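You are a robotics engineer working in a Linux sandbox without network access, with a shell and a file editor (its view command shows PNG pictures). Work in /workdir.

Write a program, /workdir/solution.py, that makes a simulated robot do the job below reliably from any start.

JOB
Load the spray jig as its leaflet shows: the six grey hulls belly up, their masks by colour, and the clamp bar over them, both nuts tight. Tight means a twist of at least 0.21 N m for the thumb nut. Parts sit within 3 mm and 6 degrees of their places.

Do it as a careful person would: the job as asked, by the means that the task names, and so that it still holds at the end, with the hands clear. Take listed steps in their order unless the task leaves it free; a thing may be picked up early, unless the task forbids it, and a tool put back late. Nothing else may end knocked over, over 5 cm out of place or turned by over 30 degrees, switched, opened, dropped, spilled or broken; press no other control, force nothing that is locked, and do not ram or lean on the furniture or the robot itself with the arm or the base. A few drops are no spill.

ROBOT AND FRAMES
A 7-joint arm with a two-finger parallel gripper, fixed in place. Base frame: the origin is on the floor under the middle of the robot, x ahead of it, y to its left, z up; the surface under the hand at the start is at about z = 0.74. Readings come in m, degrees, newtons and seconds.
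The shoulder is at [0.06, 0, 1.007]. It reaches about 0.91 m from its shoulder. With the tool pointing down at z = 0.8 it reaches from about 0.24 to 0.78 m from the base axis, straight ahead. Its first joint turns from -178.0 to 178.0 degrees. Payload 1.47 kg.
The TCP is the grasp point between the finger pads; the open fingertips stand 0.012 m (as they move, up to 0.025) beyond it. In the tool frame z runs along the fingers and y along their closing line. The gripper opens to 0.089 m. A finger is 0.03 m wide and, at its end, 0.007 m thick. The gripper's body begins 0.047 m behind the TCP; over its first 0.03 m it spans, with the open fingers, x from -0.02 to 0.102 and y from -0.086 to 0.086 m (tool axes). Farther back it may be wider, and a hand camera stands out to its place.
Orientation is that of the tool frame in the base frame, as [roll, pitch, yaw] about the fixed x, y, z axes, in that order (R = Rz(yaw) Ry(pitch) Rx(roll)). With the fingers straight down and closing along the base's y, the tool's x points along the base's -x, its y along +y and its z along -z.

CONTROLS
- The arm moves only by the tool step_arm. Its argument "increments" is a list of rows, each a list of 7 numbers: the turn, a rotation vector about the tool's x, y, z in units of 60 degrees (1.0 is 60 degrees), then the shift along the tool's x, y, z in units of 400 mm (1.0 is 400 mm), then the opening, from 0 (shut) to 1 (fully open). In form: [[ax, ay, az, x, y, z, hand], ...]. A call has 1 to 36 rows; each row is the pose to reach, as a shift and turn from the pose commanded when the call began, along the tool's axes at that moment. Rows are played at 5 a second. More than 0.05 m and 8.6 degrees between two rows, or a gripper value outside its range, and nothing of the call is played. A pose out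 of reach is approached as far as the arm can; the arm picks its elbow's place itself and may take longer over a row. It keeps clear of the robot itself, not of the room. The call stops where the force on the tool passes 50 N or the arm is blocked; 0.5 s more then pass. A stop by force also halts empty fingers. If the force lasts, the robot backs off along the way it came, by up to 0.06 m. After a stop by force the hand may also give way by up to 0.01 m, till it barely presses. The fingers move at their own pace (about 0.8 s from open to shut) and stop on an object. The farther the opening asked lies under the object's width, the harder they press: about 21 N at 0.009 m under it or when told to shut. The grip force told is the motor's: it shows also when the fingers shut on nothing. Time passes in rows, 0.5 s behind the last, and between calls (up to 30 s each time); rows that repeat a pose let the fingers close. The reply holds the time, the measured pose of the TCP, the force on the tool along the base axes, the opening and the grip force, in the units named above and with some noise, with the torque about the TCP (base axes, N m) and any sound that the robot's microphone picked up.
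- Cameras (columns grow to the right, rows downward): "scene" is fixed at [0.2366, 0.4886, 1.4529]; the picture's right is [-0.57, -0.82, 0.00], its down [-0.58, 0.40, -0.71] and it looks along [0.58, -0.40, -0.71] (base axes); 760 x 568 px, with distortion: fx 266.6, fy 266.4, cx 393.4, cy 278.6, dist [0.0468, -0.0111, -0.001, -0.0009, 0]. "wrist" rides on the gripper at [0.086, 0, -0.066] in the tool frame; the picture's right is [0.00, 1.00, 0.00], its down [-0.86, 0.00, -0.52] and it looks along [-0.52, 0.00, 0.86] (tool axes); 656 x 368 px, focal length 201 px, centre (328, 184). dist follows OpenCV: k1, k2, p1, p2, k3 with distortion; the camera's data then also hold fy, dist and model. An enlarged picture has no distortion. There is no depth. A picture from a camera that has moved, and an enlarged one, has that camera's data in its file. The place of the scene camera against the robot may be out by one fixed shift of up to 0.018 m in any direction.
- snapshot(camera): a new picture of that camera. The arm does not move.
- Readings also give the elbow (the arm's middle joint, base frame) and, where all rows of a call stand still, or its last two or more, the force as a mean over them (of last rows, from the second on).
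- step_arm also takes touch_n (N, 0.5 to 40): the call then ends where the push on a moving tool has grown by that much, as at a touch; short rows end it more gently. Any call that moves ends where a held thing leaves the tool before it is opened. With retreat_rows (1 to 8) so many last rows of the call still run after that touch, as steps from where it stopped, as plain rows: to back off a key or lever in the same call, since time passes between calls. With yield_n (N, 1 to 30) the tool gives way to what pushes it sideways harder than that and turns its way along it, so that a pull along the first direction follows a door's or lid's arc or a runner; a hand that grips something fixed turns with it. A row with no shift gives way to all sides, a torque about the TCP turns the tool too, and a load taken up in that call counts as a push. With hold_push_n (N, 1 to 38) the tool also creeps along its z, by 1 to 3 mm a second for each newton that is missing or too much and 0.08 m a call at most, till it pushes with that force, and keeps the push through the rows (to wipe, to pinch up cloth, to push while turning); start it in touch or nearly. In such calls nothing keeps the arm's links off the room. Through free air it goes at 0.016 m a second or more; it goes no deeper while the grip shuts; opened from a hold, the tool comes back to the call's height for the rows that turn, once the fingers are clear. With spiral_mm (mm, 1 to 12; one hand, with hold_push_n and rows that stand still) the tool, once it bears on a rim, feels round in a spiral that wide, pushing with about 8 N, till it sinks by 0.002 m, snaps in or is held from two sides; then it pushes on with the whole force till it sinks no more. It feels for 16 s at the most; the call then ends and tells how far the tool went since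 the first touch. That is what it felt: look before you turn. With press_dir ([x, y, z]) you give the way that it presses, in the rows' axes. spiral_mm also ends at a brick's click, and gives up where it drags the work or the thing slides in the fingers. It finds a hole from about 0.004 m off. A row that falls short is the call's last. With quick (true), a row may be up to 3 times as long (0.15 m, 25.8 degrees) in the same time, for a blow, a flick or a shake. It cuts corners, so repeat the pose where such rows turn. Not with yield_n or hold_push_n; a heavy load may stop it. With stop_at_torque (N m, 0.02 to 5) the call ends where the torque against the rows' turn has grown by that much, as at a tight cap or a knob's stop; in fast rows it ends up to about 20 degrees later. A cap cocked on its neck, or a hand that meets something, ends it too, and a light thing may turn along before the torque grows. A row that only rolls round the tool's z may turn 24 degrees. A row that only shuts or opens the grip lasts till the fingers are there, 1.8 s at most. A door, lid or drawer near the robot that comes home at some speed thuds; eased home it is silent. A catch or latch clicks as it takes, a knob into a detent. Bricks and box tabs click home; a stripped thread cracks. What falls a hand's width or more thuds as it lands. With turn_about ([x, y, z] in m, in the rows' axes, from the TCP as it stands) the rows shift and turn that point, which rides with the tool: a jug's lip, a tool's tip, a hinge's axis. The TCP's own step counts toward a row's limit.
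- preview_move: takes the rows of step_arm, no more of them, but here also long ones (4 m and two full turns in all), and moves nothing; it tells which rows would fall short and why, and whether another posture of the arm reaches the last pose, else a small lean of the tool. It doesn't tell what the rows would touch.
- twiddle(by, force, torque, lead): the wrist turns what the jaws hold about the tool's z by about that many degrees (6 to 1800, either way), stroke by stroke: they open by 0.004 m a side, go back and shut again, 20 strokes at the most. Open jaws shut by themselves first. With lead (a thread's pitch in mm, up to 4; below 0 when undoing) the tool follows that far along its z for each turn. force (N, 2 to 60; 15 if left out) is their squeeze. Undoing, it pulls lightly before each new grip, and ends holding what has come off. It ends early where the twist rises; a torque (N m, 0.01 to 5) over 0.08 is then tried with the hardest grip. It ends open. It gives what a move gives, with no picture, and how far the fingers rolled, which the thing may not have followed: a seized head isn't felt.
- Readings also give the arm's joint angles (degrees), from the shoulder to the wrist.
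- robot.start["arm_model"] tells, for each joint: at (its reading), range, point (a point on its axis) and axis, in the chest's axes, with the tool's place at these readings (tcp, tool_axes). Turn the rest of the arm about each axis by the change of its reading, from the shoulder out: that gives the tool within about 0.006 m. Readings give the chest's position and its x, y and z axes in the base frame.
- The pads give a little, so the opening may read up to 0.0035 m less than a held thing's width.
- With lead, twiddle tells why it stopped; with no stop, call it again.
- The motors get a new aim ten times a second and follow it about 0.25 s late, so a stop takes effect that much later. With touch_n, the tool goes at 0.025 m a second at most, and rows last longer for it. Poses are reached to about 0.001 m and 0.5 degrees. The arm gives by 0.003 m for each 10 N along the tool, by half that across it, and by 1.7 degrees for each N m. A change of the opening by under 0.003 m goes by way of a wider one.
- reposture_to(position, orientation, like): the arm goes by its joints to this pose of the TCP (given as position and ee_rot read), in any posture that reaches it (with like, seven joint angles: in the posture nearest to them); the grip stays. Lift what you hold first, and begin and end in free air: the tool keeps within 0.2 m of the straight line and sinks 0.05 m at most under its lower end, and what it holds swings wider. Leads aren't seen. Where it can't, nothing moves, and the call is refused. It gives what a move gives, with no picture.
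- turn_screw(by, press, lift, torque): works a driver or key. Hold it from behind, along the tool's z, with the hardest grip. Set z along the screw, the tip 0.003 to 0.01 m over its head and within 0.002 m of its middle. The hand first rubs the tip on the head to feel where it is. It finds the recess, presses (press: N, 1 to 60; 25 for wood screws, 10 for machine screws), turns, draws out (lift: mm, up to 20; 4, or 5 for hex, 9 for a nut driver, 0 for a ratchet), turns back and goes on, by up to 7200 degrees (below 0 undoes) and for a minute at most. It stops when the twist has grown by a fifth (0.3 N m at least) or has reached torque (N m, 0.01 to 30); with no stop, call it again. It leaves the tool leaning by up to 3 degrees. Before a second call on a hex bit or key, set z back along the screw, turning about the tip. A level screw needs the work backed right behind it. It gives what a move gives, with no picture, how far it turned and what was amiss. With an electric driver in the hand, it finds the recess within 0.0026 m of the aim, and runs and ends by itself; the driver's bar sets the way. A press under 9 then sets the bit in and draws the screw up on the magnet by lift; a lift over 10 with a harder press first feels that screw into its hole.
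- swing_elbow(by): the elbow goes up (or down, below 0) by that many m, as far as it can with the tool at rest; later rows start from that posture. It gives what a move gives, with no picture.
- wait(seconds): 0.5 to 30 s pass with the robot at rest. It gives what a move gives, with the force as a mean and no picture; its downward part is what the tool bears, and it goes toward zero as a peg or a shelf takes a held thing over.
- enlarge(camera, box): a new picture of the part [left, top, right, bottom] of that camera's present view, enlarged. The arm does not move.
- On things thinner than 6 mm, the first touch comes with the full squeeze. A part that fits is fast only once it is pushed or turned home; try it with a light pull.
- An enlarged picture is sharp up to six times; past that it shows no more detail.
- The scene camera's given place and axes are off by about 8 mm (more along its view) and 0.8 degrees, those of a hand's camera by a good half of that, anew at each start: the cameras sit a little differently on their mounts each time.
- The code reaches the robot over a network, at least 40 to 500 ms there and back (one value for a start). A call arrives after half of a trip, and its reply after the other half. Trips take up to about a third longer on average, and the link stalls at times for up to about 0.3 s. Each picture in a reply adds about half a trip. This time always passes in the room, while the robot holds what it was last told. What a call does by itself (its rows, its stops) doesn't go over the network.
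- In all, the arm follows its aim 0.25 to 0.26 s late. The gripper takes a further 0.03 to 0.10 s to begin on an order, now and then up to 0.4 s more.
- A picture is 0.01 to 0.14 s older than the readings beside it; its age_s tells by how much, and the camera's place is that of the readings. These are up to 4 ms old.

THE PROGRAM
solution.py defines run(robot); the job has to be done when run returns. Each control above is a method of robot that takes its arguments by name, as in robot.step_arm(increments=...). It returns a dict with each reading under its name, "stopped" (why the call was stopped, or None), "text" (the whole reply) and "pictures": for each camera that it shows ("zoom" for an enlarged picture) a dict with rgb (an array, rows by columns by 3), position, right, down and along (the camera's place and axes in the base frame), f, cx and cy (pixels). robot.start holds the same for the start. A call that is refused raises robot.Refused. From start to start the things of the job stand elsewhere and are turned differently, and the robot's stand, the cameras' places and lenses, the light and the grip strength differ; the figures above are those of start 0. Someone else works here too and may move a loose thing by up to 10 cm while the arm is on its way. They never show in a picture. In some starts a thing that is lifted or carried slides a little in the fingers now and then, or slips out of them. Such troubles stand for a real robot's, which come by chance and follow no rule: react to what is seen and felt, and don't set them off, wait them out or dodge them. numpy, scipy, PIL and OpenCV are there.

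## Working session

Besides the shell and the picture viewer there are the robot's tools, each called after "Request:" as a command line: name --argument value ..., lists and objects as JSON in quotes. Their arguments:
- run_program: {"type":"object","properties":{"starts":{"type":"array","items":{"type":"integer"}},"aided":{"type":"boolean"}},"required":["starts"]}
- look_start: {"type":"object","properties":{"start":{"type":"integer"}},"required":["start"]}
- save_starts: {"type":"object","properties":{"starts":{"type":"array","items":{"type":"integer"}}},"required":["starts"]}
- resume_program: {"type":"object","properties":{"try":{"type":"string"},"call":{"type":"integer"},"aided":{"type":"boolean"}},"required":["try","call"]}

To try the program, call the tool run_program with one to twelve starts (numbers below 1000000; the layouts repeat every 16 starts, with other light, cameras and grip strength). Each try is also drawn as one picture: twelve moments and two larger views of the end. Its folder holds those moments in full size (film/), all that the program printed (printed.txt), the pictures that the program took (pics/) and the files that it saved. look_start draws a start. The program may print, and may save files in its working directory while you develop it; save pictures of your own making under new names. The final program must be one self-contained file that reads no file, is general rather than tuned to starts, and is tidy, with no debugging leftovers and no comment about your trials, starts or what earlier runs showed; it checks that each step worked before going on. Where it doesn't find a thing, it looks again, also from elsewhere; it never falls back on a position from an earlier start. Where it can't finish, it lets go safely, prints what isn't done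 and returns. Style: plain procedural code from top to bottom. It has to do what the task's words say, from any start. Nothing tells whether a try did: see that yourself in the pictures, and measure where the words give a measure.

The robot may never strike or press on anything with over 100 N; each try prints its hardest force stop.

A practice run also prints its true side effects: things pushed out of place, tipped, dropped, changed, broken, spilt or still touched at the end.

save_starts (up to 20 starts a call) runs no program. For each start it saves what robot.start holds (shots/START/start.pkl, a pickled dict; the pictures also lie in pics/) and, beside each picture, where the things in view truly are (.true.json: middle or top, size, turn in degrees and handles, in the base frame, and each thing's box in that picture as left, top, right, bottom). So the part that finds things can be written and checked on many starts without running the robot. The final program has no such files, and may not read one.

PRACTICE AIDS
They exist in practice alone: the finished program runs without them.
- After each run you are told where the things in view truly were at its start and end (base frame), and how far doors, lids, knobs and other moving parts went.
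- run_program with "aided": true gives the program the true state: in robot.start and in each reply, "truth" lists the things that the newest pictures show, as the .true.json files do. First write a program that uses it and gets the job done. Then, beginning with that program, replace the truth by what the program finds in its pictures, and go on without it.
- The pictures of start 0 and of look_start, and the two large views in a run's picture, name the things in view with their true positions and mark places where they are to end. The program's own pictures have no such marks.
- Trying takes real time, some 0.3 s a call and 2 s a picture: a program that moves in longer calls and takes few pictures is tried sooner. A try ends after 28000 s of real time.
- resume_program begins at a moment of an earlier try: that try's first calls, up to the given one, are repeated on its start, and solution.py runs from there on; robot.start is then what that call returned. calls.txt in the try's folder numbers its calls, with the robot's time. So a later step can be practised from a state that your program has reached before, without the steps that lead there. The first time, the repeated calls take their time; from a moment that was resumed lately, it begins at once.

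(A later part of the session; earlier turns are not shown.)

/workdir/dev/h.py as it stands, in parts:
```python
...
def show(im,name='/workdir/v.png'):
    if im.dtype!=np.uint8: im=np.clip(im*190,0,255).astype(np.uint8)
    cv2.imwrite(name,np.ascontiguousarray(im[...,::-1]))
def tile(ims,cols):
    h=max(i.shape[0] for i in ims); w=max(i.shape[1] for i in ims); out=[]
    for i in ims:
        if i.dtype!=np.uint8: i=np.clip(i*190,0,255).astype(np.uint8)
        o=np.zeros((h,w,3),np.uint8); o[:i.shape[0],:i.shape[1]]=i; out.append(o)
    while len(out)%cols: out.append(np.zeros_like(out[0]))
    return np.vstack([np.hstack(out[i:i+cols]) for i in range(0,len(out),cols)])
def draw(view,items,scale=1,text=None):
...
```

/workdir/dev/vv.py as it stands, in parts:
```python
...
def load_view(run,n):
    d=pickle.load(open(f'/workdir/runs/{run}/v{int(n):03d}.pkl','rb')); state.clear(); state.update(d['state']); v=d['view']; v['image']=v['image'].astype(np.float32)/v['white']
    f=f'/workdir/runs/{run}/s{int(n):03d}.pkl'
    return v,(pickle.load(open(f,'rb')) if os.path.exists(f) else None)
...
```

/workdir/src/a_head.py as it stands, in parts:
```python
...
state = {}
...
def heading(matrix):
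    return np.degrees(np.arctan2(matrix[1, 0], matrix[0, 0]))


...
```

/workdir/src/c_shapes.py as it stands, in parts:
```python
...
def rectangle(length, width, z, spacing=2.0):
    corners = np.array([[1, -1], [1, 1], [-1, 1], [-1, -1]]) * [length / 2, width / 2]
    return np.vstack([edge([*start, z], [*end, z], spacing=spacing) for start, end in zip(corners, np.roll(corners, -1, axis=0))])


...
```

```bash
cd /workdir; cat src/i_handle* src/j_run*; cat dev/hooks.py; cat dev/drops.py
```

```text
# ---------------------------------------------------------------- handling parts

def look_at(robot, part, leeway):
    """Measures a part under the hand. Raises Trouble if it is not about where it was supposed to be."""
    kind = part['kind']
    if kind == 'bar':
        at, support = look_at_bar(robot, part)
    else:
        view = photograph(robot, body_points(part), leeway)
        ranges = (0.006, 0, 0, 12 * (lean(part['pose']) > 45)) if is_round(kind) else (0, 0, 0, 1000 * leeway)
        at, support = search(view, part, pose(*middle_of(part)), (leeway, leeway, *ranges))
        for guess in [at, part['pose']] if support < KINDS[kind]['least'] + 0.2 else []:
            askew, better = fit_askew(view, kind, guess, (0, -0.07, 0.07))
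            if better > max(support + 0.03, KINDS[kind]['least'] + 0.05):
                at, support = askew, better
    if support < KINDS[kind]['least']:
        state['doubts'].append(middle_of(part))
        raise Trouble(f'a {kind} is not where it was thought to be')
    part.update(pose=at, measured=True)


def look_at_bar(robot, bar):
    """The bar's pose from a picture of each end."""
    at, views = bar['pose'], []
    for end in sorted(apply(at, [(stud, 0, 0.008) for stud in STUDS]), key=lambda end: abs(end[0] - state['aim'][0, 3])):
        side = np.sign(end[0] - at[0, 3])
        views.append(look_from(robot, hand_pose(end[0] - 0.05 * side, end[1], 0.875, 90 - 90 * side), [end], 0.03))
    for leeway in (0.012, 0.006, 0.002):
        at, support = fit(views, 'bar', at, [0.005, 0.005, 0.008, 0, 0.03, 0.02], leeway)
    return at, support


def look_at_grip(robot):
    """Measures how the held part sits in the fingers, between which it may slide and swing. Returns whether it could."""
    part = state['held']
    part['pose'] = state['tool'] @ part['grip']
    view = photograph(robot, body_points(part), 0.008)
    part['pose'] = view['tool'] @ part['grip']
    pivot = view['tool'] @ pose(z=fingertip(part['width']) - 0.005)
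    at, support = search(view, part, pivot, (0.01 * (part['kind'] != 'bar'), 0, 0.01, 0, 20, 0))
    if support > KINDS[part['kind']]['least']:
        part['grip'] = inverse(view['tool']) @ at
    return support > KINDS[part['kind']]['least']


def pick_up(robot, part, plan):
    """Grips a part and lifts it. The fingers come and go as nearly upright as they can within their own planes."""
    up = UP - plan['tool'][2, 1] * plan['tool'][:3, 1]
    travel(robot, pose(*0.03 * up) @ plan['tool'], plan['opening'])
    settle(robot, plan['tool'])
    if abs(set_fingers(robot, 0) - plan['width']) > 0.003:
        set_fingers(robot, plan['opening'])
        raise Trouble(f'the fingers did not close on the {part["kind"]} as planned')
    # The pads centre and straighten the part, so only an error along them stays.
    error = (inverse(plan['tool']) @ state['tool'])[:3, 3] * [1, 0, 1]
    part.update(grip=inverse(plan['tool'] @ pose(*error)) @ plan['pose'], width=plan['width'])
    state['held'] = part
    move(robot, pose(*0.02 * up) @ state['aim'], step=0.01)


def gap_over(goal):
    return (state['tool'] @ state['held']['grip'] - goal)[2, 3]


def lower(robot, goals, rim, exactly):
    """Takes the held part to the easiest of the goals, which it returns, and lowers it till it bears."""
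    part = state['held']
    _, goal = best_goal(part['kind'], goals, part['grip'], part['width'], solids(part))
    if goal is not None:
        travel(robot, raised(goal @ inverse(part['grip']), rim + 0.012))
        if not look_at_grip(robot) and exactly:
            raise Trouble(f'the {part["kind"]} does not sit as it should in the fingers')
    if goal is None or strain(goal @ inverse(part['grip'])) == np.inf:
        raise Trouble(f'the {part["kind"]} cannot be set down as it is held')
    if gap_over(goal) < rim + 0.006:
        move(robot, raised(goal @ inverse(part['grip']), rim + 0.012))
    settle(robot, raised(goal @ inverse(part['grip']), rim + 0.003), KINDS[part['kind']]['size'][0])
    feel(robot, raised(goal @ inverse(part['grip']), -0.003), 5)
    if state['reply']['width'] < part['width'] / 2:
        raise Trouble(f'the {part["kind"]} has slipped out of the fingers')
    return goal


def insert(robot, seat):
    """Lowers the held part into a seat. If it stays on a rim, it feels round for the way in, more widely each time."""
    goals, step = poses_in(seat), STEPS[seat['kind']]
    for spiral in (1, 2, 3):
        goal = lower(robot, goals, step['rim'], True)
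        if gap_over(goal) > step['gap']:
            play(robot, [state['aim']] * 2, hold_push_n=8, spiral_mm=spiral, press_dir=(state['aim'][:3, :3].T @ -UP).tolist())
            state['aim'] = state['tool']
        if gap_over(goal) < step['gap']:
            return
        goals = [goal]
    raise Trouble(f'a {seat["kind"]} would not go into its place')


def release(robot):
    part, state['held'] = state['held'], None
    part.update(pose=state['tool'] @ part['grip'], measured=False)
    set_fingers(robot, part['width'] + RELEASE)
    play(robot, [raised(state['aim'], 0.012)])
    move(robot, raised(state['aim'], HOVER - 0.012), step=0.02)


def note_seat(part):
    """Counts a part as in place if it has been measured there. A nut need only sit on its stud."""
    for seat in free_seats(part['kind']):
        at = inverse(state['jig'] @ seat['pose']) @ part['pose']
        turn = 0 if is_round(part['kind']) else abs(wrap(heading(at))) if part['kind'] == 'hull' else abs(wrap(2 * heading(at))) / 2
        off = np.linalg.norm(at[:3, 3] * [1, 1, 0.2 if part['kind'] == 'nut' else 1])
        if matches(seat, part) and off < 0.0025 and turn < 4 and lean(at) < (10 if is_round(part['kind']) else 4):
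            part['seat'] = seat


def put_in_place(robot):
    part = state['held']
    seat = seat_for(part)
    insert(robot, seat)
    if part['kind'] == 'nut':
        stroke(robot)
    release(robot)
    part['pose'] = min(poses_in(seat), key=lambda at: difference(at, part['pose'])[1])
    look_at(robot, part, 0.005)
    note_seat(part)


def set_aside(robot):
    state['held']['aside'] = True
    lower(robot, free_spots(state['held']), 0.005, False)
    release(robot)


def drag(robot, part, plan):
    """Presses lightly on a part with the shut fingers and draws it nearer."""
    travel(robot, raised(plan['tool'], 0.02), 0.0)
    if not feel(robot, raised(plan['tool'], -0.006), 3):
        raise Trouble(f'the fingers did not meet the {part["kind"]}')
    start = state['aim']
    end = raised(plan['end'], (start - plan['tool'])[2, 3])
    if not play(robot, line(start, end, 0.012), hold_push_n=4, press_dir=(start[:3, :3].T @ -UP).tolist()):
        part.update(pose=pose(*plan['pull']) @ part['pose'], measured=False)
    state['aim'] = state['tool']
    move(robot, raised(state['aim'], HOVER))


# ---------------------------------------------------------------- the nuts

def roll(robot, angle, step=22, **options):
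    """Turns the hand about its own axis till the last joint is at that angle."""
    turn = angle - posture(state['aim'])[2]
    count = int(abs(turn) / step) + 1
    return play(robot, [state['aim'] @ pose(yaw=turn * row / count) for row in range(1, count + 1)], **options)


def stroke(robot):
    """Turns the nut in the fingers clockwise as far as the wrist goes, with a light push that makes the thread take."""
    roll(robot, HALF_STROKE, hold_push_n=3, stop_at_torque=0.12)
    state['aim'] = state['tool']


def hard_stroke(robot):
    """A slow stroke with the hardest grip, under which a seated nut yields little by little. Returns whether it resisted."""
    set_fingers(robot, 0)
    roll(robot, HALF_STROKE, step=2.5)
    return state['reply']['torque'][2] > 0.07


def twist_test(robot, torque):
    """Tightens the nut further. Returns whether the wrist felt that much twist."""
    stopped = note(robot.twiddle(by=1080, force=15, torque=torque, lead=1))['stopped']
    state['aim'] = state['tool']
    return 'rose to the torque' in (stopped or '')


def nut_height(robot, nut):
    """How far a nut on its stud is from its seat."""
    seat = state['jig'] @ nut['seat']['pose']
    nut['pose'] = raised(seat, 0.003)
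    nut['pose'], support = search(photograph(robot, body_points(nut), 0.008), nut, seat, (0.001, 0.001, 0.005, 0, 0, 0))
    if support < KINDS['nut']['least']:
        nut['seat'] = None
        raise Trouble('a nut is no longer on its stud')
    return (nut['pose'] - seat)[2, 3]


def screw_down(robot, nut):
    """Runs a nut down its stud in light strokes, tightens it in hard ones, and goes on till the wrist feels the twist."""
    x, y, z = apply(state['jig'], nut['seat']['pose'][:3, 3])
    start = hand_pose(x, y, z + 0.003 + fingertip(NUT), bearing((x, y)) + HALF_STROKE)
    opening, twists, resisted, reached = NUT + 0.012, list(TWISTS), 0, False
    move(robot, raised(state['aim'], max(0, start[2, 3] + HOVER - state['aim'][2, 3])))
    travel(robot, raised(start, 0.02), opening)
    for _ in range(36):
        height = nut_height(robot, nut)
        nut['tight'] = reached and height < 0.0015
        if nut['tight'] or not twists:
            break
        roll(robot, -HALF_STROKE)
        settle(robot, raised(start, height))
        set_fingers(robot, NUT - 0.004)
        if height >= 0.0015:
            stroke(robot)
        elif resisted < HARD_STROKES:
            resisted += hard_stroke(robot)
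        else:
            reached = twist_test(robot, twists.pop(0))
        set_fingers(robot, opening)
    move(robot, raised(state['aim'], HOVER))
    if not nut['tight']:
        raise Trouble('a nut would not get tight')


# ---------------------------------------------------------------- the job

def slack_nuts():
    return [part for part in state['parts'] if part['kind'] == 'nut' and part['seat'] is not None and not part.get('tight')]


def step_due():
    """The first of the leaflet's steps that is not finished, or None."""
    return next((kind for kind in STEPS if free_seats(kind)), 'nut' if slack_nuts() else None)


def advance(robot, kind):
    """Deals with one part: puts it in place, or makes that possible."""
    if kind == 'nut' and slack_nuts():
        screw_down(robot, slack_nuts()[0])
        return
    part, way, plan = choose(kind)
    if part['kind'] != 'bar':
        travel(robot, raised(plan['tool'], HOVER), max(plan['opening'], 0.03))
    look_at(robot, part, 0.012)
    note_seat(part)
    plan = way(part) if part['seat'] is None else None
    if plan and way is dragging_plan:
        drag(robot, part, plan)
    elif plan:
        pick_up(robot, part, plan)
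        (put_in_place if way is seating_plan else set_aside)(robot)


def check_step(robot, kind):
    """Looks at the jig after a step. Hulls and masks that do not show in their nests are taken up again."""
    follow_jig(robot)
    if kind in ('hull', 'mask'):
        view = photograph(robot, corners(*REGIONS[-1][1:]))
        for part in state['parts']:
            if part['kind'] == kind and fit([view], kind, part['pose'], [0.001, 0.001, 0.001, 0, 0, 0.01], 0.002)[1] < KINDS[kind]['least']:
                part.update(seat=None, measured=False)


def let_go(robot):
    """Frees the hand after a setback and lifts it clear. What it still holds is set down on the bench."""
    part = state['held']
    if part is not None and set_fingers(robot, 0) > part['width'] / 2:
        try:
            set_aside(robot)
        except Trouble:
            feel(robot, moved_to(state['aim'], *state['aim'][:2, 3], TABLE), 5)
    state['held'] = None
    set_fingers(robot, max(state['reply']['width'] + 0.004, 0.02))
    play(robot, line(state['aim'], raised(state['aim'], max(0.01, CARRY + 0.05 - state['aim'][2, 3])), 0.02))


def load_jig(robot):
    """Works through the leaflet. After a setback it looks over the whole bench again; it gives up when nothing helps."""
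    setbacks, idle, troubled = state['setbacks'], 0, False
    while step_due() and len(setbacks) < 7 and idle < 16:
        kind = step_due()
        left, idle = len(free_seats(kind)), idle + 1
        try:
            if troubled:
                follow_jig(robot)
                survey(robot, kind, len(setbacks) - 1)
            troubled = False
            unwind_arm(robot)
            advance(robot, kind)
            if step_due() != kind:
                check_step(robot, kind)
        except (Trouble, robot.Refused) as trouble:
            print(f'Setback: {trouble}.')
            setbacks.append(state['tool'])
            troubled = True
            let_go(robot)
        if len(free_seats(kind)) < left:
            setbacks.clear()
            idle = 0


def run(robot):
    state.update(from_base=np.eye(4), jig=np.eye(4), mount=CAMERA_MOUNT, offsets=[], white=np.float32([180, 180, 180]),
                 focal=robot.start['pictures']['wrist']['f'], opening=FULL_OPENING, held=None, board=None, parts=[], seats=[], doubts=[], setbacks=[])
    note(robot.start)
    state['aim'] = state['tool']
    try:
        find_jig(robot)
        if not measure_jig(robot) and not measure_jig(robot):
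            raise Trouble('the labels of the jig could not be measured')
        state['seats'] = read_leaflet(robot)
        survey(robot)
        load_jig(robot)
    except (Trouble, robot.Refused) as trouble:
        print(f'Stopped: {trouble}.')
        let_go(robot)
    if not state['seats']:
        print('Not done: nothing has been loaded.')
    elif step_due():
        missing = [f'{len(free_seats(kind))} x {kind} not in place' for kind in STEPS if free_seats(kind)]
        print('Not done: ' + ', '.join(missing + ['a nut not tight'] * len(slack_nuts())) + '.')
    else:
        print('The jig is loaded and both nuts are tight.')


# ================================================================ development hooks
import pickle, time, traceback, os
np.set_printoptions(precision=1, suppress=True, linewidth=220)
DEV = {'n': 0, 'stages': None}
def log(*a):
    with open('log.txt', 'a') as f: f.write(' '.join(map(str, a)) + '\n')
def fmt(P): return '%s y%.1f l%.1f' % (P[:3, 3] * 1000, heading(P), lean(P))
def now(): return 't%.0f' % state['reply']['t']
def snap_state(): return {k: v for k, v in state.items() if k not in ('reply', 'offsets')}
class Spy:
    def __init__(self, robot): self._r = robot; self.calls = 0
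    def __getattr__(self, name):
        f = getattr(self._r, name)
        if not callable(f) or name == 'Refused': return f
        def g(**kw):
            self.calls += 1
            held = DEV.pop('armed', None) if name == 'step_arm' else None
            if held is not None:
                rows = kw['increments']; k = RNG.integers(0, len(rows)); rows = (rows + rows[-1:] * 3)[:min(k + 4, 36)]
                kw['increments'] = [row[:6] + [(held['width'] + 0.012) / FULL_OPENING if i >= k else row[6]] for i, row in enumerate(rows)]
                log('FORCED DROP', held['kind'], 'row', k, 'at', (state['aim'] @ pose(*np.array(rows[min(k, len(rows) - 1)][3:6]) * 0.4))[:3, 3] * 1000)
            r = f(**kw)
            if held is not None: r['stopped'] = 'forced drop of ' + held['kind']
            if 'position' in r:
                T = state['from_base'] @ pose(*r['position'], *r['ee_rot'][::-1]); q = r['joint angles']; m = posture(T)
                log('  c%d t%.0f %s %s %s hy%.1f l%.1f F%s Tz%.2f w%.1f/%.0f q%s m%.2f,%d,%d %s' % (self.calls, r['t'], name[:4], len(kw.get('increments', [])), T[:3, 3] * 1000, wrap(hand_yaw(T)), lean(T), np.array(r['ft_force']), r['torque'][2], r['width'] * 1000, r['finger_force'],
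                    np.round(q).astype(int), m[0], m[1], m[2], ' '.join(k[:5] for k in kw if k not in ('increments',))), r['stopped'] or '',
                    *(['\n      ' + '; '.join(l for l in r['text'].split('\n') if not l.startswith(('t:', 'position', 'ee_rot', 'ft_force', 'torque', 'width', 'finger_force', 'joint angles', 'elbow', 'chest')))] if 'spiral_mm' in kw or 'sound' in r['text'] or name == 'twiddle' else []))
            return r
        return g
_photograph = photograph
def photograph(robot, points=None, margin=0.0):
    view = _photograph(robot, points, margin)
    DEV['n'] += 1; view['n'] = DEV['n']
    small = dict(view, image=np.uint8(np.round(view['image'] * state['white'])), white=state['white'])
    pickle.dump({'view': small, 'state': snap_state(), 'call': robot.calls}, open('v%03d.pkl' % DEV['n'], 'wb'))
    log('  photo v%03d c%d zoom %.1f' % (DEV['n'], robot.calls, view['focal'] / state['focal']))
    return view
_search = search
def search(view, part, pivot, ranges):
    at, support = _search(view, part, pivot, ranges)
    log('  search v%03d %s s%.2f %s moved %s' % (view['n'], part['kind'], support, fmt(at), untwist(inverse(part['pose']) @ at) * [1000, 1000, 1000, 57.3, 57.3, 57.3]))
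    pickle.dump({'kind': part['kind'], 'prior': part['pose'], 'at': at, 'pivot': pivot, 'ranges': ranges}, open('s%03d.pkl' % view['n'], 'wb'))
    return at, support
def traced(name, after=None):
    f = globals()[name]
    def g(*a, **k):
        log('>', name, now())
        try: r = f(*a, **k)
        except Trouble as e:
            log('TROUBLE', name, e); raise
        if after: log('<', name, after(r, *a))
        return r
    globals()[name] = g
def parts_text(): return ''.join('\n      %s %s s%.2f %s %s' % (p['kind'], p['colour'], p['worth'], fmt(p['pose']), 'seated' if p['seat'] else '') for p in state['parts'])
traced('find_jig', lambda r, *a: 'shoulder %s' % (shoulder() * 1000))
traced('measure_jig', lambda r, *a: '%s jig %s mount %s' % (r, fmt(state['jig']), untwist(inverse(CAMERA_MOUNT) @ state['mount']) * [1000, 1000, 1000, 57.3, 57.3, 57.3]))
traced('follow_jig', lambda r, *a: 'jig %s %.2f' % (state['jig'][:2, 3] * 1000, heading(state['jig'])))
traced('read_leaflet', lambda r, *a: [s['colour'] for s in r if s['kind'] == 'mask'])
traced('survey', lambda r, *a: 'board %s %s' % (state['board'] is not None and fmt(state['board']), parts_text()))
traced('choose', lambda r, *a: '%s %s %s %s tool %s hy%.0f open %.0f' % (r[1].__name__, r[0]['kind'], r[0]['colour'], fmt(r[0]['pose']), fmt(r[2]['tool']), hand_yaw(r[2]['tool']), r[2]['opening'] * 1000))
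traced('look_at', lambda r, robot, part, *a: '%s %s' % (part['kind'], fmt(part['pose'])))
traced('look_at_bar', lambda r, *a: 's%.2f' % r[1])
traced('nut_height', lambda r, *a: 'H %.2f' % (r * 1000))
traced('check_step', lambda r, *a: 'seated %d' % sum(p['seat'] is not None for p in state['parts']))
traced('lower', lambda r, *a: 'goal %s GAP %.1f' % (fmt(r), gap_over(r) * 1000))
traced('put_in_place', lambda r, *a: 'seated %d' % sum(p['seat'] is not None for p in state['parts']))
for _name in ('pick_up', 'set_aside', 'drag', 'screw_down', 'let_go', 'take_stance'): traced(_name)
_due = step_due
def step_due():
    if DEV['stages'] is None: return _due()
    return next((kind for kind in DEV['stages'] if free_seats(kind)), 'nut' if slack_nuts() and DEV.get('screw', True) else None)
_advance = advance
def advance(robot, kind):
    if not DEV.get('screw', True):
        for p in slack_nuts(): p['tight'] = True
        if not free_seats(kind): return
    _advance(robot, kind)
RNG = np.random.default_rng()
_travel = travel
def travel(robot, target, opening=None):
    held = state['held']
    if held is not None and difference(state['aim'], target)[0] > 0.05 and RNG.random() < DEV.get('drop', {}).get(held['kind'], 0): DEV['armed'] = held
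    _travel(robot, target, opening)
_run = run
def run(robot):
    robot = Spy(robot)
    try: _run(robot)
    except Exception:
        log(traceback.format_exc()); print(traceback.format_exc()[-600:])
    log('END', now(), parts_text())
# drops.py run...: each drop / trouble and what the next survey and look found
import sys,re
for run in sys.argv[1:]:
    print('==',run); L=open(f'/workdir/runs/{run}/log.txt').read().split('\n'); want=False; last=''; photo=''
    for i,l in enumerate(L):
        l=re.sub(r'\s+',' ',l)
        if l.startswith(' photo'): photo=l.split()[1]
        if l.startswith('FORCED'): print(i,l)
        if 'left the tool' in l and l.startswith(' c'): print(i,'REAL DROP',l[:50])
        if l.startswith('TROUBLE') and not L[i-1].startswith('TROUBLE'):
            if 'forced' not in l and 'left the tool' not in l: print(i,'  !',l[8:70],photo)
            want=True
        if l.startswith('< choose') and want: last=l[9:l.index(' tool')]; want=False; look=True; print(i,'    ',last.replace('_plan',''),photo,end=' ')
        elif last and (l.startswith('< look_at ') or l.startswith('TROUBLE')): print('->',l[10:] if l[0]=='<' else 'x',photo); last=''
```

```bash
cd /workdir; python dev/drops.py 038_start300 038_start301 038_start303 038_start304 038_start308 038_start310 | cut -c1-190; cat dev/vv.py
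```

```text
== 038_start300
78 FORCED DROP sleeve row 18 at [211.9 -0.4 867. ]
126      seating sleeve cream [211.7 0.1 751.2] y0.0 l0.0 v019 -> sleeve [212. 0.5 751.9] y-0.0 l0.1 v020
147 FORCED DROP sleeve row 7 at [-131.7 -120. 867. ]
195      seating sleeve cream [-115.4 -116. 766.2] y-0.0 l0.6 v027 -> sleeve [-117.2 -116.6 761.9] y-0.0 l0.1 v028
251 REAL DROP  c121 t262 step 8 [ 0.1 -106.9 797.6] hy-179.8 l0.
298      seating bar blue [ -0.3 -108.2 753.7] y0.4 l0.0 v040 -> bar [ 0.2 -108.7 752.7] y0.4 l0.2 v042
317 FORCED DROP bar row 5 at [ -0.1 0.2 844.2]
365      looking bar blue [ -3.6 -17. 746.4] y-0.0 l1.3 v048 -> bar [ 1.4 -16.9 751.8] y-0.1 l0.8 v050
391   ! pick_up something is in the way of the hand v052
435   ! choose no bar can be reached v058
479      looking bar blue [ -4.5 -17. 746.8] y0.1 l2.0 v064 489   ! look_at a bar is not where it was thought to be v066
-> x v066
533      looking bar blue [ -4.5 -17. 741.5] y-0.1 l0.4 v072 -> bar [ 1.6 -17. 751.6] y-0.1 l0.4 v074
615 FORCED DROP washer row 18 at [212.4 0.4 844.9]
663      seating washer grey [ -24.7 -164.1 752. ] y-0.0 l0.0 v088 -> washer [ -25. -164. 752.7] y0.0 l0.5 v089
677 FORCED DROP washer row 4 at [ -48.2 -120. 845.2]
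725      seating washer grey [-75.4 -88.9 748.7] y-0.0 l0.0 v095 -> washer [-76.6 -91.3 743.9] y-0.3 l23.9 v096
740 FORCED DROP washer row 0 at [-77. -95.8 812.6]
788      seating washer grey [-79.6 -81.9 742.9] y-0.0 l0.0 v102 -> washer [-80.5 -82.1 739.8] y-0.0 l0.4 v103
823   ! look_at a washer is not where it was thought to be v106
867      seating washer grey [-262.9 -88.1 755.7] y-0.1 l21.9 v112 872   ! look_at a washer is not where it was thought to be v113
-> x v113
916      looking washer grey [-263.7 -140.2 749.4] y0.0 l0.0 v119 921   ! look_at a washer is not where it was thought to be v120
-> x v120
965      seating washer grey [-218.5 -61.7 750.6] y0.0 l0.0 v126 970   ! look_at a washer is not where it was thought to be v127
-> x v127
1014      seating washer grey [-235.7 -75.4 785.4] y-0.2 l28.2 v133 1019   ! look_at a washer is not where it was thought to be v134
-> x v134
1067      looking washer grey [-268.1 -115.3 749. ] y0.0 l0.0 v140 1072   ! look_at a washer is not where it was thought to be v141
-> x v141
1116      seating washer grey [-235. -152.8 773.9] y-0.9 l19.6 v147 1121   ! look_at a washer is not where it was thought to be v148
-> x v148
== 038_start301
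104 FORCED DROP sleeve row 14 at [212.2 0.3 867.2]
152      seating sleeve cream [211.5 0. 750.8] y0.0 l0.0 v021 -> sleeve [212. -0.3 751.1] y0.0 l0.1 v022
227 FORCED DROP washer row 10 at [-164.2 -120. 849. ]
275      seating washer grey [-208. -78.7 749.5] y0.4 l9.5 v038 -> washer [-203.3 -82. 740. ] y-0.1 l0.6 v039
287   ! pick_up the fingers did not close on the washer as planned v039
331      seating washer grey [-190. -80.7 749.6] y0.0 l0.0 v045 -> washer [-196.4 -82.3 740.1] y-0.0 l1.2 v046
344 REAL DROP  c165 t362 step 16 [-208.5 -73.3 852.2] hy120.0 l4
391      seating washer grey [-329.6 -133.7 744.5] y0.0 l0.0 v052 -> washer [-329.6 -135.9 739.7] y0.0 l0.2 v053
406 FORCED DROP washer row 15 at [-211.9 -0.4 847.6]
454      seating washer grey [ 7.6 -165.2 750. ] y-0.0 l0.0 v059 -> washer [ 7.9 -164. 752.8] y0.0 l0.1 v060
468 FORCED DROP washer row 19 at [211.1 -2. 853. ]
516      seating washer grey [210.8 -25.7 751.1] y-0.0 l0.0 v066 521   ! look_at a washer is not where it was thought to be v067
-> x v067
565      seating washer grey [210.2 -25.7 750.6] y0.0 l0.0 v073 570   ! look_at a washer is not where it was thought to be v074
-> x v074
== 038_start303
199 FORCED DROP washer row 5 at [ 93.2 -120. 844.1]
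247      seating washer grey [ 82.2 -119.7 746.4] y-0.0 l0.0 v033 -> washer [ 81.9 -119.6 746.2] y-0.0 l0.4 v034
260 FORCED DROP washer row 7 at [ 191. -119.9 847.4]
308      seating washer grey [ 174.5 -118.6 748.4] y-0.0 l0.0 v040 -> washer [ 176.4 -118.8 746.2] y-0.0 l0.3 v041
322 FORCED DROP washer row 13 at [213. -47.8 846.9]
370      seating washer grey [203.6 -89.6 747.6] y-0.0 l0.0 v047 -> washer [208.9 -89.7 740.9] y0.0 l0.7 v048
379   ! pick_up something is in the way of the hand v048
423      seating washer grey [203.5 -88.5 747.6] y-0.0 l0.0 v054 -> washer [208.8 -89.3 741.6] y-0.0 l1.2 v055
432   ! pick_up something is in the way of the hand v055
476      seating washer grey [202.4 -89.4 748. ] y0.0 l0.0 v061 -> washer [208.7 -90.1 740.2] y0.1 l0.3 v062
488   ! pick_up the fingers did not close on the washer as planned v062
532      seating washer grey [207.2 -91. 748.3] y-0.0 l0.0 v068 -> washer [212.4 -91. 741.4] y-0.0 l0.9 v069
541   ! pick_up something is in the way of the hand v069
== 038_start304
74 FORCED DROP sleeve row 17 at [212.2 0.4 867.3]
122      seating sleeve cream [208.7 -16.7 751.4] y-0.0 l0.0 v018 -> sleeve [208.8 -16.8 752.1] y0.0 l0.2 v019
170 FORCED DROP sleeve row 6 at [-246.2 -120. 867. ]
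218      seating sleeve cream [-282.2 -122.1 749.8] y-7.0 l85.9 v028 -> sleeve [-281.7 -121.5 752.5] y-8.0 l82.9 v029
234 FORCED DROP sleeve row 0 at [-285.5 -109.3 811.3]
282      seating sleeve cream [-259.6 -147.1 751.5] y-7.0 l83.6 v035 -> sleeve [-259.5 -147.9 752.1] y-6.7 l83.1 v036
295 FORCED DROP sleeve row 1 at [-262.2 -135.8 833. ]
343      seating sleeve cream [-86.9 83.6 764.4] y-1.3 l15.7 v042 -> sleeve [-92.3 105.7 749.4] y13.2 l62.7 v043
350   ! choose no sleeve can be reached v043
394      seating sleeve cream [-82.3 82.8 777.2] y-0.1 l5.9 v049 399   ! look_at a sleeve is not where it was thought to be v050
-> x v050
443      seating sleeve cream [-131.6 84.7 787.2] y-0.3 l23.6 v056 -> sleeve [-122.4 82.8 788.4] y8.4 l41.2 v057
454   ! pick_up the fingers did not close on the sleeve as planned v057
498      seating sleeve cream [-101.6 83.5 776.7] y-0.2 l22.1 v063 -> sleeve [-112.6 84.4 771.7] y-0.5 l24.3 v064
511   ! pick_up the fingers did not close on the sleeve as planned v064
== 038_start308
77 FORCED DROP sleeve row 1 at [-257.8 46.2 846.8]
125      seating sleeve cream [ -78.3 -168.8 744.6] y-0.0 l0.0 v019 -> sleeve [ -77.9 -168.4 745.3] y0.0 l0.3 v020
234 FORCED DROP bar row 7 at [ -0.3 -0.1 844.8]
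282      seating bar blue [-19.9 3. 796.4] y-0.6 l3.7 v037 292   ! look_at a bar is not where it was thought to be v039
-> x v039
336      seating bar blue [-17.8 2.1 795.5] y-0.3 l4.2 v045 346   ! look_at a bar is not where it was thought to be v047
-> x v047
390      seating bar blue [-46.6 3.9 800.3] y-0.3 l6.4 v053 400   ! look_at a bar is not where it was thought to be v055
-> x v055
444      seating bar blue [-18.4 1.9 797.4] y-0.2 l5.2 v061 454   ! look_at a bar is not where it was thought to be v063
-> x v063
498      seating bar blue [-19.4 3.5 794.7] y-0.7 l3.8 v069 508   ! look_at a bar is not where it was thought to be v071
-> x v071
552      seating bar blue [-24.7 3.3 793.3] y-0.7 l3.7 v077 562   ! look_at a bar is not where it was thought to be v079
-> x v079
== 038_start310
73 FORCED DROP sleeve row 11 at [-212.1 0.2 867.1]
121      seating sleeve cream [-212.6 -15.9 750.8] y0.0 l0.0 v018 -> sleeve [-213.1 -15.8 751.8] y-0.0 l0.1 v019
217 FORCED DROP bar row 5 at [ -0.5 0.1 844.6]
265      seating bar blue [ -0.4 -110.1 753.7] y0.4 l0.0 v034 -> bar [ 0.5 -110.6 754.1] y0.4 l0.1 v036
283 FORCED DROP bar row 0 at [ 0.4 -110.6 820.4]
330      seating bar blue [ -0. -110.3 753.7] y0.3 l0.0 v042 -> bar [ 0.4 -110.6 753.8] y0.3 l0.0 v044
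422 FORCED DROP washer row 16 at [-212.1 0.3 844.4]
469      seating washer grey [-262.1 -5.9 745.6] y0.0 l0.0 v059 -> washer [-260.5 -6.2 739.6] y0.0 l0.2 v060
# vv.py cols scale run:n ... -> v.png with the search result drawn
exec(open('/workdir/dev/h.py').read())
def load_view(run,n):
    d=pickle.load(open(f'/workdir/runs/{run}/v{int(n):03d}.pkl','rb')); state.clear(); state.update(d['state']); v=d['view']; v['image']=v['image'].astype(np.float32)/v['white']
    f=f'/workdir/runs/{run}/s{int(n):03d}.pkl'
    return v,(pickle.load(open(f,'rb')) if os.path.exists(f) else None)
if __name__=='__main__' and len(sys.argv)>3 and sys.argv[0].endswith('vv.py'):
    ims=[]
    for a in sys.argv[3:]:
        run,ns=a.split(':')
        for n in ns.split(','):
            plain=n.endswith('p'); v,s=load_view(run,n.rstrip('p'))
            ims.append(draw(v,[(SHAPES[s['kind']],s['at'])] if s and not plain else [],float(sys.argv[2]),f'{run[-3:]} v{n}'))
    show(tile(ims,int(sys.argv[1])))
```

```bash
cd /workdir; python dev/vv.py 3 0.75 038_start308:37,38,39 038_start303:47,48,62 038_start301:66,67,65 038_start300:104,105,106; cat dev/h.py | head -60
```

```text
# offline harness
import pickle,glob,sys,os,time
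for f in sorted(glob.glob('/workdir/src/*.py')): exec(compile(open(f).read(),f,'exec'))
np.set_printoptions(precision=2,suppress=True,linewidth=200)
def reset(run,jig=None):
    state.clear(); state.update(from_base=np.eye(4),mount=CAMERA_MOUNT,offsets=[],white=np.float32([180,180,180]),focal=201.3,opening=FULL_OPENING,setbacks=[])
    for f in sorted(glob.glob(f'/workdir/runs/{run}/*.pkl'))[:40]:
        d=pickle.load(open(f,'rb'))
        if 'reading' in d: note(d['reading']); develop(d)
        if d.get('jig'): jig=d['jig']
        elif d.get('truth'): jig=([t for t in d['truth'] if t['name']=='spray jig'] or [jig])[0]
    state['run']=run
    return pose(*jig['centre'][:2],0,jig['yaw']) if isinstance(jig,dict) else jig
def V(name):
    d=pickle.load(open(f'/workdir/runs/{state["run"]}/{name}.pkl','rb')); note(d['reading']); v=develop(d); state['offsets'].pop(); v['truth']=d.get('truth'); return v
def show(im,name='/workdir/v.png'):
    if im.dtype!=np.uint8: im=np.clip(im*190,0,255).astype(np.uint8)
    cv2.imwrite(name,np.ascontiguousarray(im[...,::-1]))
def tile(ims,cols):
    h=max(i.shape[0] for i in ims); w=max(i.shape[1] for i in ims); out=[]
    for i in ims:
        if i.dtype!=np.uint8: i=np.clip(i*190,0,255).astype(np.uint8)
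        o=np.zeros((h,w,3),np.uint8); o[:i.shape[0],:i.shape[1]]=i; out.append(o)
    while len(out)%cols: out.append(np.zeros_like(out[0]))
    return np.vstack([np.hstack(out[i:i+cols]) for i in range(0,len(out),cols)])
def draw(view,items,scale=1,text=None):
    im=np.clip(view['image']*190,0,255).astype(np.uint8); im=cv2.resize(im,None,fx=scale,fy=scale,interpolation=cv2.INTER_CUBIC)
    for shape,P in items:
        at=inverse(camera_of(view))@P; pts=apply(at,shape[:,0])
        k=showing(shape,inverse(at)[:3,3]); s=in_sight(view,pts)
        for p,ss in zip(project(view,pts[k]),s[k]):
            q=(p+.5)*scale-.5
            if np.abs(q).max()<5000: cv2.circle(im,tuple(np.round(q*16).astype(int)),10,(255,0,255) if ss else (0,120,255),-1,cv2.LINE_AA,4)
    if text: cv2.putText(im,text,(3,12),0,.45,(255,255,0),1)
    return im
RUNS=[f'011_start{s}' for s in (100,101,102,103,106,107,108,109,110,111)]
def calibrated(r):
    J=reset(r); state['from_base']=inverse(J); state['jig']=np.eye(4)
    balance(V('scan15'))
    S=[]
    for n,side in zip('012345',(-1,1,-1,-1,1,1)): S+=sight_label(V('c'+n),side)
    sup=fit_labels(S,1)
    return J,S,sup
def start1(run='009_start1'):
    J=reset(run,pose(0.473,0.01,0,-90)); state['from_base']=inverse(J); state['jig']=np.eye(4)
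    m=CAMERA_MOUNT.copy(); m[:3,:3]=Rotation.from_rotvec([0.2368,0.2165,-0.5523],degrees=True).as_matrix()@m[:3,:3]; m[:3,3]+=np.array([1.86,0.008,-1.119])/1000
    state['mount']=m; return J
NAMES={'primed hull':'hull','spray mask':'mask','spacer sleeve':'sleeve','clamp bar':'bar','thick washer':'washer','thumb nut':'nut'}
def truths(J,views):
    out={}
    for v in views:
        for t in v['truth'] or []:
            if t['name'] in NAMES: out[(NAMES[t['name']],*t['centre'][:2])]=(NAMES[t['name']],inverse(J)@pose(*t['centre'][:2],t['foot_top_z'][0],t['yaw']),t['tilt'])
    return list(out.values())

def residuals(view,shape,P,reach=6):
    """per point signed offsets in mm (outward positive for anticlockwise rims)"""
    at=inverse(camera_of(view))@P
    k=showing(shape,inverse(at)[:3,3])&in_sight(view,apply(at,shape[:,0]))
    o,w,_=edges_near(view,shape,lambda v:at,np.zeros(1),reach)
```

View /workdir/v.png

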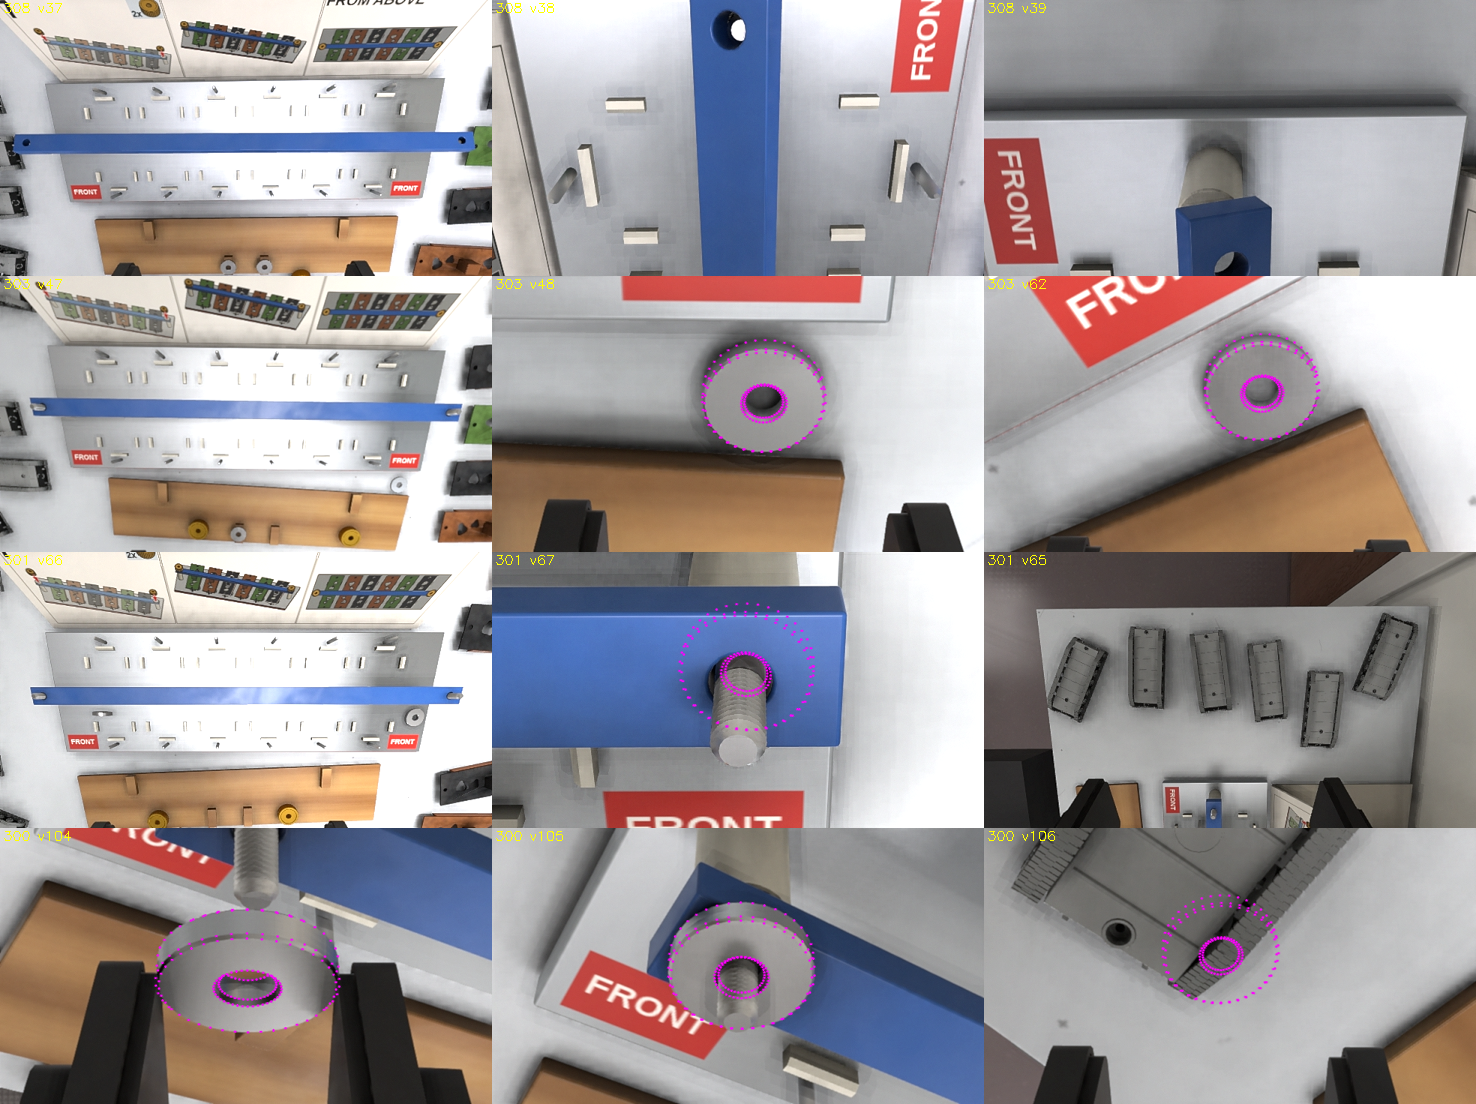

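```bash
cd /workdir; sed -n '352,381p;420,434p;474,490p' runs/038_start303/log.txt | cut -c1-200; grep -i -A30 "at its end\|at the end" runs/038_start303/*.txt | head -5; ls runs/038_start303 | grep -v pkl
```

```text
      sleeve cream s0.40 [212.5   0.2 751.9] y29.9 l0.1 seated
      sleeve cream s0.26 [-211.5   -0.7  751.6] y-0.1 l0.1 seated
      mask green s0.36 [342.6 -12.  740. ] y179.0 l0.0 
      mask green s0.31 [331.7 210.8 740. ] y13.5 l0.0 
      mask black s0.30 [326.4  57.1 739.9] y4.4 l0.0 
      mask brown s0.28 [ 340.1 -148.4  739.9] y0.9 l0.0 
      mask black s0.28 [340.2 -77.7 739.9] y1.8 l0.0 
      mask brown s0.24 [340.4 132.  740. ] y178.9 l0.0 
      hull grey s0.31 [-316.3  -79.8  740. ] y-2.7 l0.0 
      hull grey s0.28 [-324.2  206.9  740.1] y1.6 l0.0 
      hull grey s0.28 [-390.5 -162.1  740.1] y17.8 l0.0 
      hull grey s0.28 [-286.7  133.8  740.1] y-9.2 l0.0 
      hull grey s0.25 [-378.1   55.5  740.1] y0.1 l0.0 
      hull grey s0.15 [-334.6  -11.6  740. ] y1.4 l0.0 
      nut brass s0.34 [ -65.1 -155.4  744.7] y0.0 l0.0 
      nut brass s0.32 [ 147.3 -163.8  745. ] y-0.0 l0.0 
      washer grey s0.39 [  -9.2 -160.5  751.8] y-0.0 l0.0 
      washer grey s0.24 [203.6 -89.6 747.6] y-0.0 l0.0 
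> choose t486
< choose seating_plan washer grey [203.6 -89.6 747.6] y-0.0 l0.0 tool [203.6 -89.6 770.3] y90.0 l0.0 hy90 open 35
  c184 t494 step 12 [204.5 -89.6 814.2] hy90.0 l0.2 F[ 0.  -0.7 -0.6] Tz0.02 w35.0/0 q[-18   9 -24 135   6  37 -47] m0.36,36,-42  
> look_at t494
  photo v048 c185 zoom 5.9
  search v048 washer s0.61 [208.9 -89.7 740.9] y0.0 l0.7 moved [ 5.3 -0.  -6.7  0.7  0.1  0. ]
< look_at washer [208.9 -89.7 740.9] y0.0 l0.7
> pick_up t494
  c186 t499 step 2 [210.1 -90.1 793.3] hy90.0 l0.7 F[-0.4  0.3  0. ] Tz-0.01 w35.0/0 q[-20  13 -23 135  10  33 -51] m0.36,32,-44  
  c187 t501 step 6 [208.5 -89.3 770.5] hy90.0 l0.6 F[-0.9  0.9  1. ] Tz0.00 w35.4/0 q[-21  16 -21 135  13  30 -52] m0.36,29,-43 touch stopped in row 6: the force on the tool changed by as much as was 
TROUBLE pick_up something is in the way of the hand
> let_go t501
      nut brass s0.32 [ 147.3 -164.1  744.6] y0.0 l0.0 
      washer grey s0.27 [203.5 -88.5 747.6] y-0.0 l0.0 
      washer grey s0.25 [  -9.6 -160.3  751.9] y0.0 l0.0 
> choose t556
< choose seating_plan washer grey [203.5 -88.5 747.6] y-0.0 l0.0 tool [203.5 -88.5 770.4] y90.0 l0.0 hy90 open 35
  c206 t562 step 12 [205.5 -84.5 815.8] hy90.1 l0.1 F[-0.2 -0.3 -0.3] Tz0.02 w34.9/0 q[-18  10 -24 134   6  37 -47] m0.37,37,-42  
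> look_at t562
  photo v055 c207 zoom 5.9
  search v055 washer s0.61 [208.8 -89.3 741.6] y-0.0 l1.2 moved [ 5.3 -0.8 -6.   1.2  0.  -0. ]
< look_at washer [208.8 -89.3 741.6] y-0.0 l1.2
> pick_up t562
  c208 t567 step 2 [208.6 -86.7 794.6] hy90.1 l1.2 F[-0.8 -0.2 -1.3] Tz-0.02 w34.9/0 q[-20  12 -23 135  10  33 -50] m0.36,32,-44  
  c209 t569 step 6 [209.3 -89.8 770.7] hy90.1 l1.1 F[-0.4 -0.1  0.7] Tz0.02 w34.9/0 q[-21  16 -21 136  13  29 -53] m0.36,28,-44 touch stopped in row 6: the force on the tool changed by as much as was 
TROUBLE pick_up something is in the way of the hand
> let_go t569
      washer grey s0.38 [  -9.5 -160.3  752.3] y0.0 l0.0 
      washer grey s0.26 [202.4 -89.4 748. ] y0.0 l0.0 
> choose t623
< choose seating_plan washer grey [202.4 -89.4 748. ] y0.0 l0.0 tool [197.9 -97.2 770.7] y60.0 l0.0 hy60 open 35
  c228 t632 step 14 [196.7 -95.4 816.7] hy60.1 l0.2 F[-0.2  0.1  0.2] Tz-0.04 w34.8/0 q[-20   7 -22 137   4  37 -15] m0.36,36,-11  
> look_at t632
  photo v062 c229 zoom 5.3
  search v062 washer s0.52 [209. -89. 742.] y-0.0 l2.1 moved [ 6.6  0.4 -6.   2.1 -0.2  0. ]
< look_at washer [208.7 -90.1 740.2] y0.1 l0.3
> pick_up t632
  c230 t638 step 4 [206.6 -93.5 800.5] hy60.1 l19.8 F[-0.1  0.4  0.7] Tz0.01 w34.8/0 q[-21  23 -21 116   5  62 -15] m0.45,61,-8  
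  c231 t641 step 7 [206.6 -92.6 771.3] hy60.2 l19.8 F[0.1 0.4 1.1] Tz0.00 w34.9/0 q[-22  27 -20 116   6  58 -16] m0.45,57,-8 touch stopped in row 7: the force on the tool changed by as much as was ask
  c232 t642 step 1 [206.3 -93.7 771.5] hy60.2 l19.7 F[ 0.6 -0.1  1.5] Tz0.01 w34.9/1 q[-22  27 -20 116   6  58 -16] m0.45,57,-8  
  c233 t644 step 1 [206.7 -93.8 771.9] hy60.1 l19.6 F[0.3 0.5 3.2] Tz0.02 w0.0/23 q[-22  27 -20 116   6  58 -16] m0.45,57,-8  
  c234 t646 step 1 [206.5 -94.3 771.9] hy60.1 l19.7 F[ 0.6 -0.2 -0.2] Tz0.03 w34.6/0 q[-22  27 -20 116   6  58 -16] m0.45,57,-8  
TROUBLE pick_up the fingers did not close on the washer as planned
> let_go t646
calls.txt
film
film.png
log.txt
pics
printed.txt
solution.py
```

```bash
cd /workdir; cat > dev/t40.py <<'E'
exec(open('/workdir/dev/vv.py').read())
ims=[]
for run,n in (('038_start303',47),('038_start303',48),('038_start303',62),('038_start301',66),('038_start300',103),('038_start308',37)):
    v,s=load_view(run,n)
    print(run,state['board'][:3,3],heading(state['board']))
    ims.append(draw(v,[(rectangle(408,84,6),state['board']),(rectangle(456,140,752),state['jig'])],1,f'{run} {n}'))
show(tile(ims,2))
E
python dev/t40.py; grep -h "board" runs/038_start303/log.txt | head -3 | cut -c1-100
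```

```text
038_start303 [ 0.02 -0.14  0.74] -3.0528793334960938
038_start303 [ 0.02 -0.14  0.74] -3.0528793334960938
038_start303 [ 0.02 -0.14  0.74] -3.0528793334960938
038_start301 [-0.   -0.14  0.74] 2.0454084873199467
038_start300 [ 0.   -0.14  0.74] 0.16607424616813662
038_start308 [-0.   -0.14  0.74] 0.0
< survey board [  21.7 -140.4  740. ] y-3.1 l0.0 
< survey board [  21.7 -140.4  740. ] y-3.1 l0.0 
< survey board [  21.7 -140.4  740. ] y-3.1 l0.0 
```

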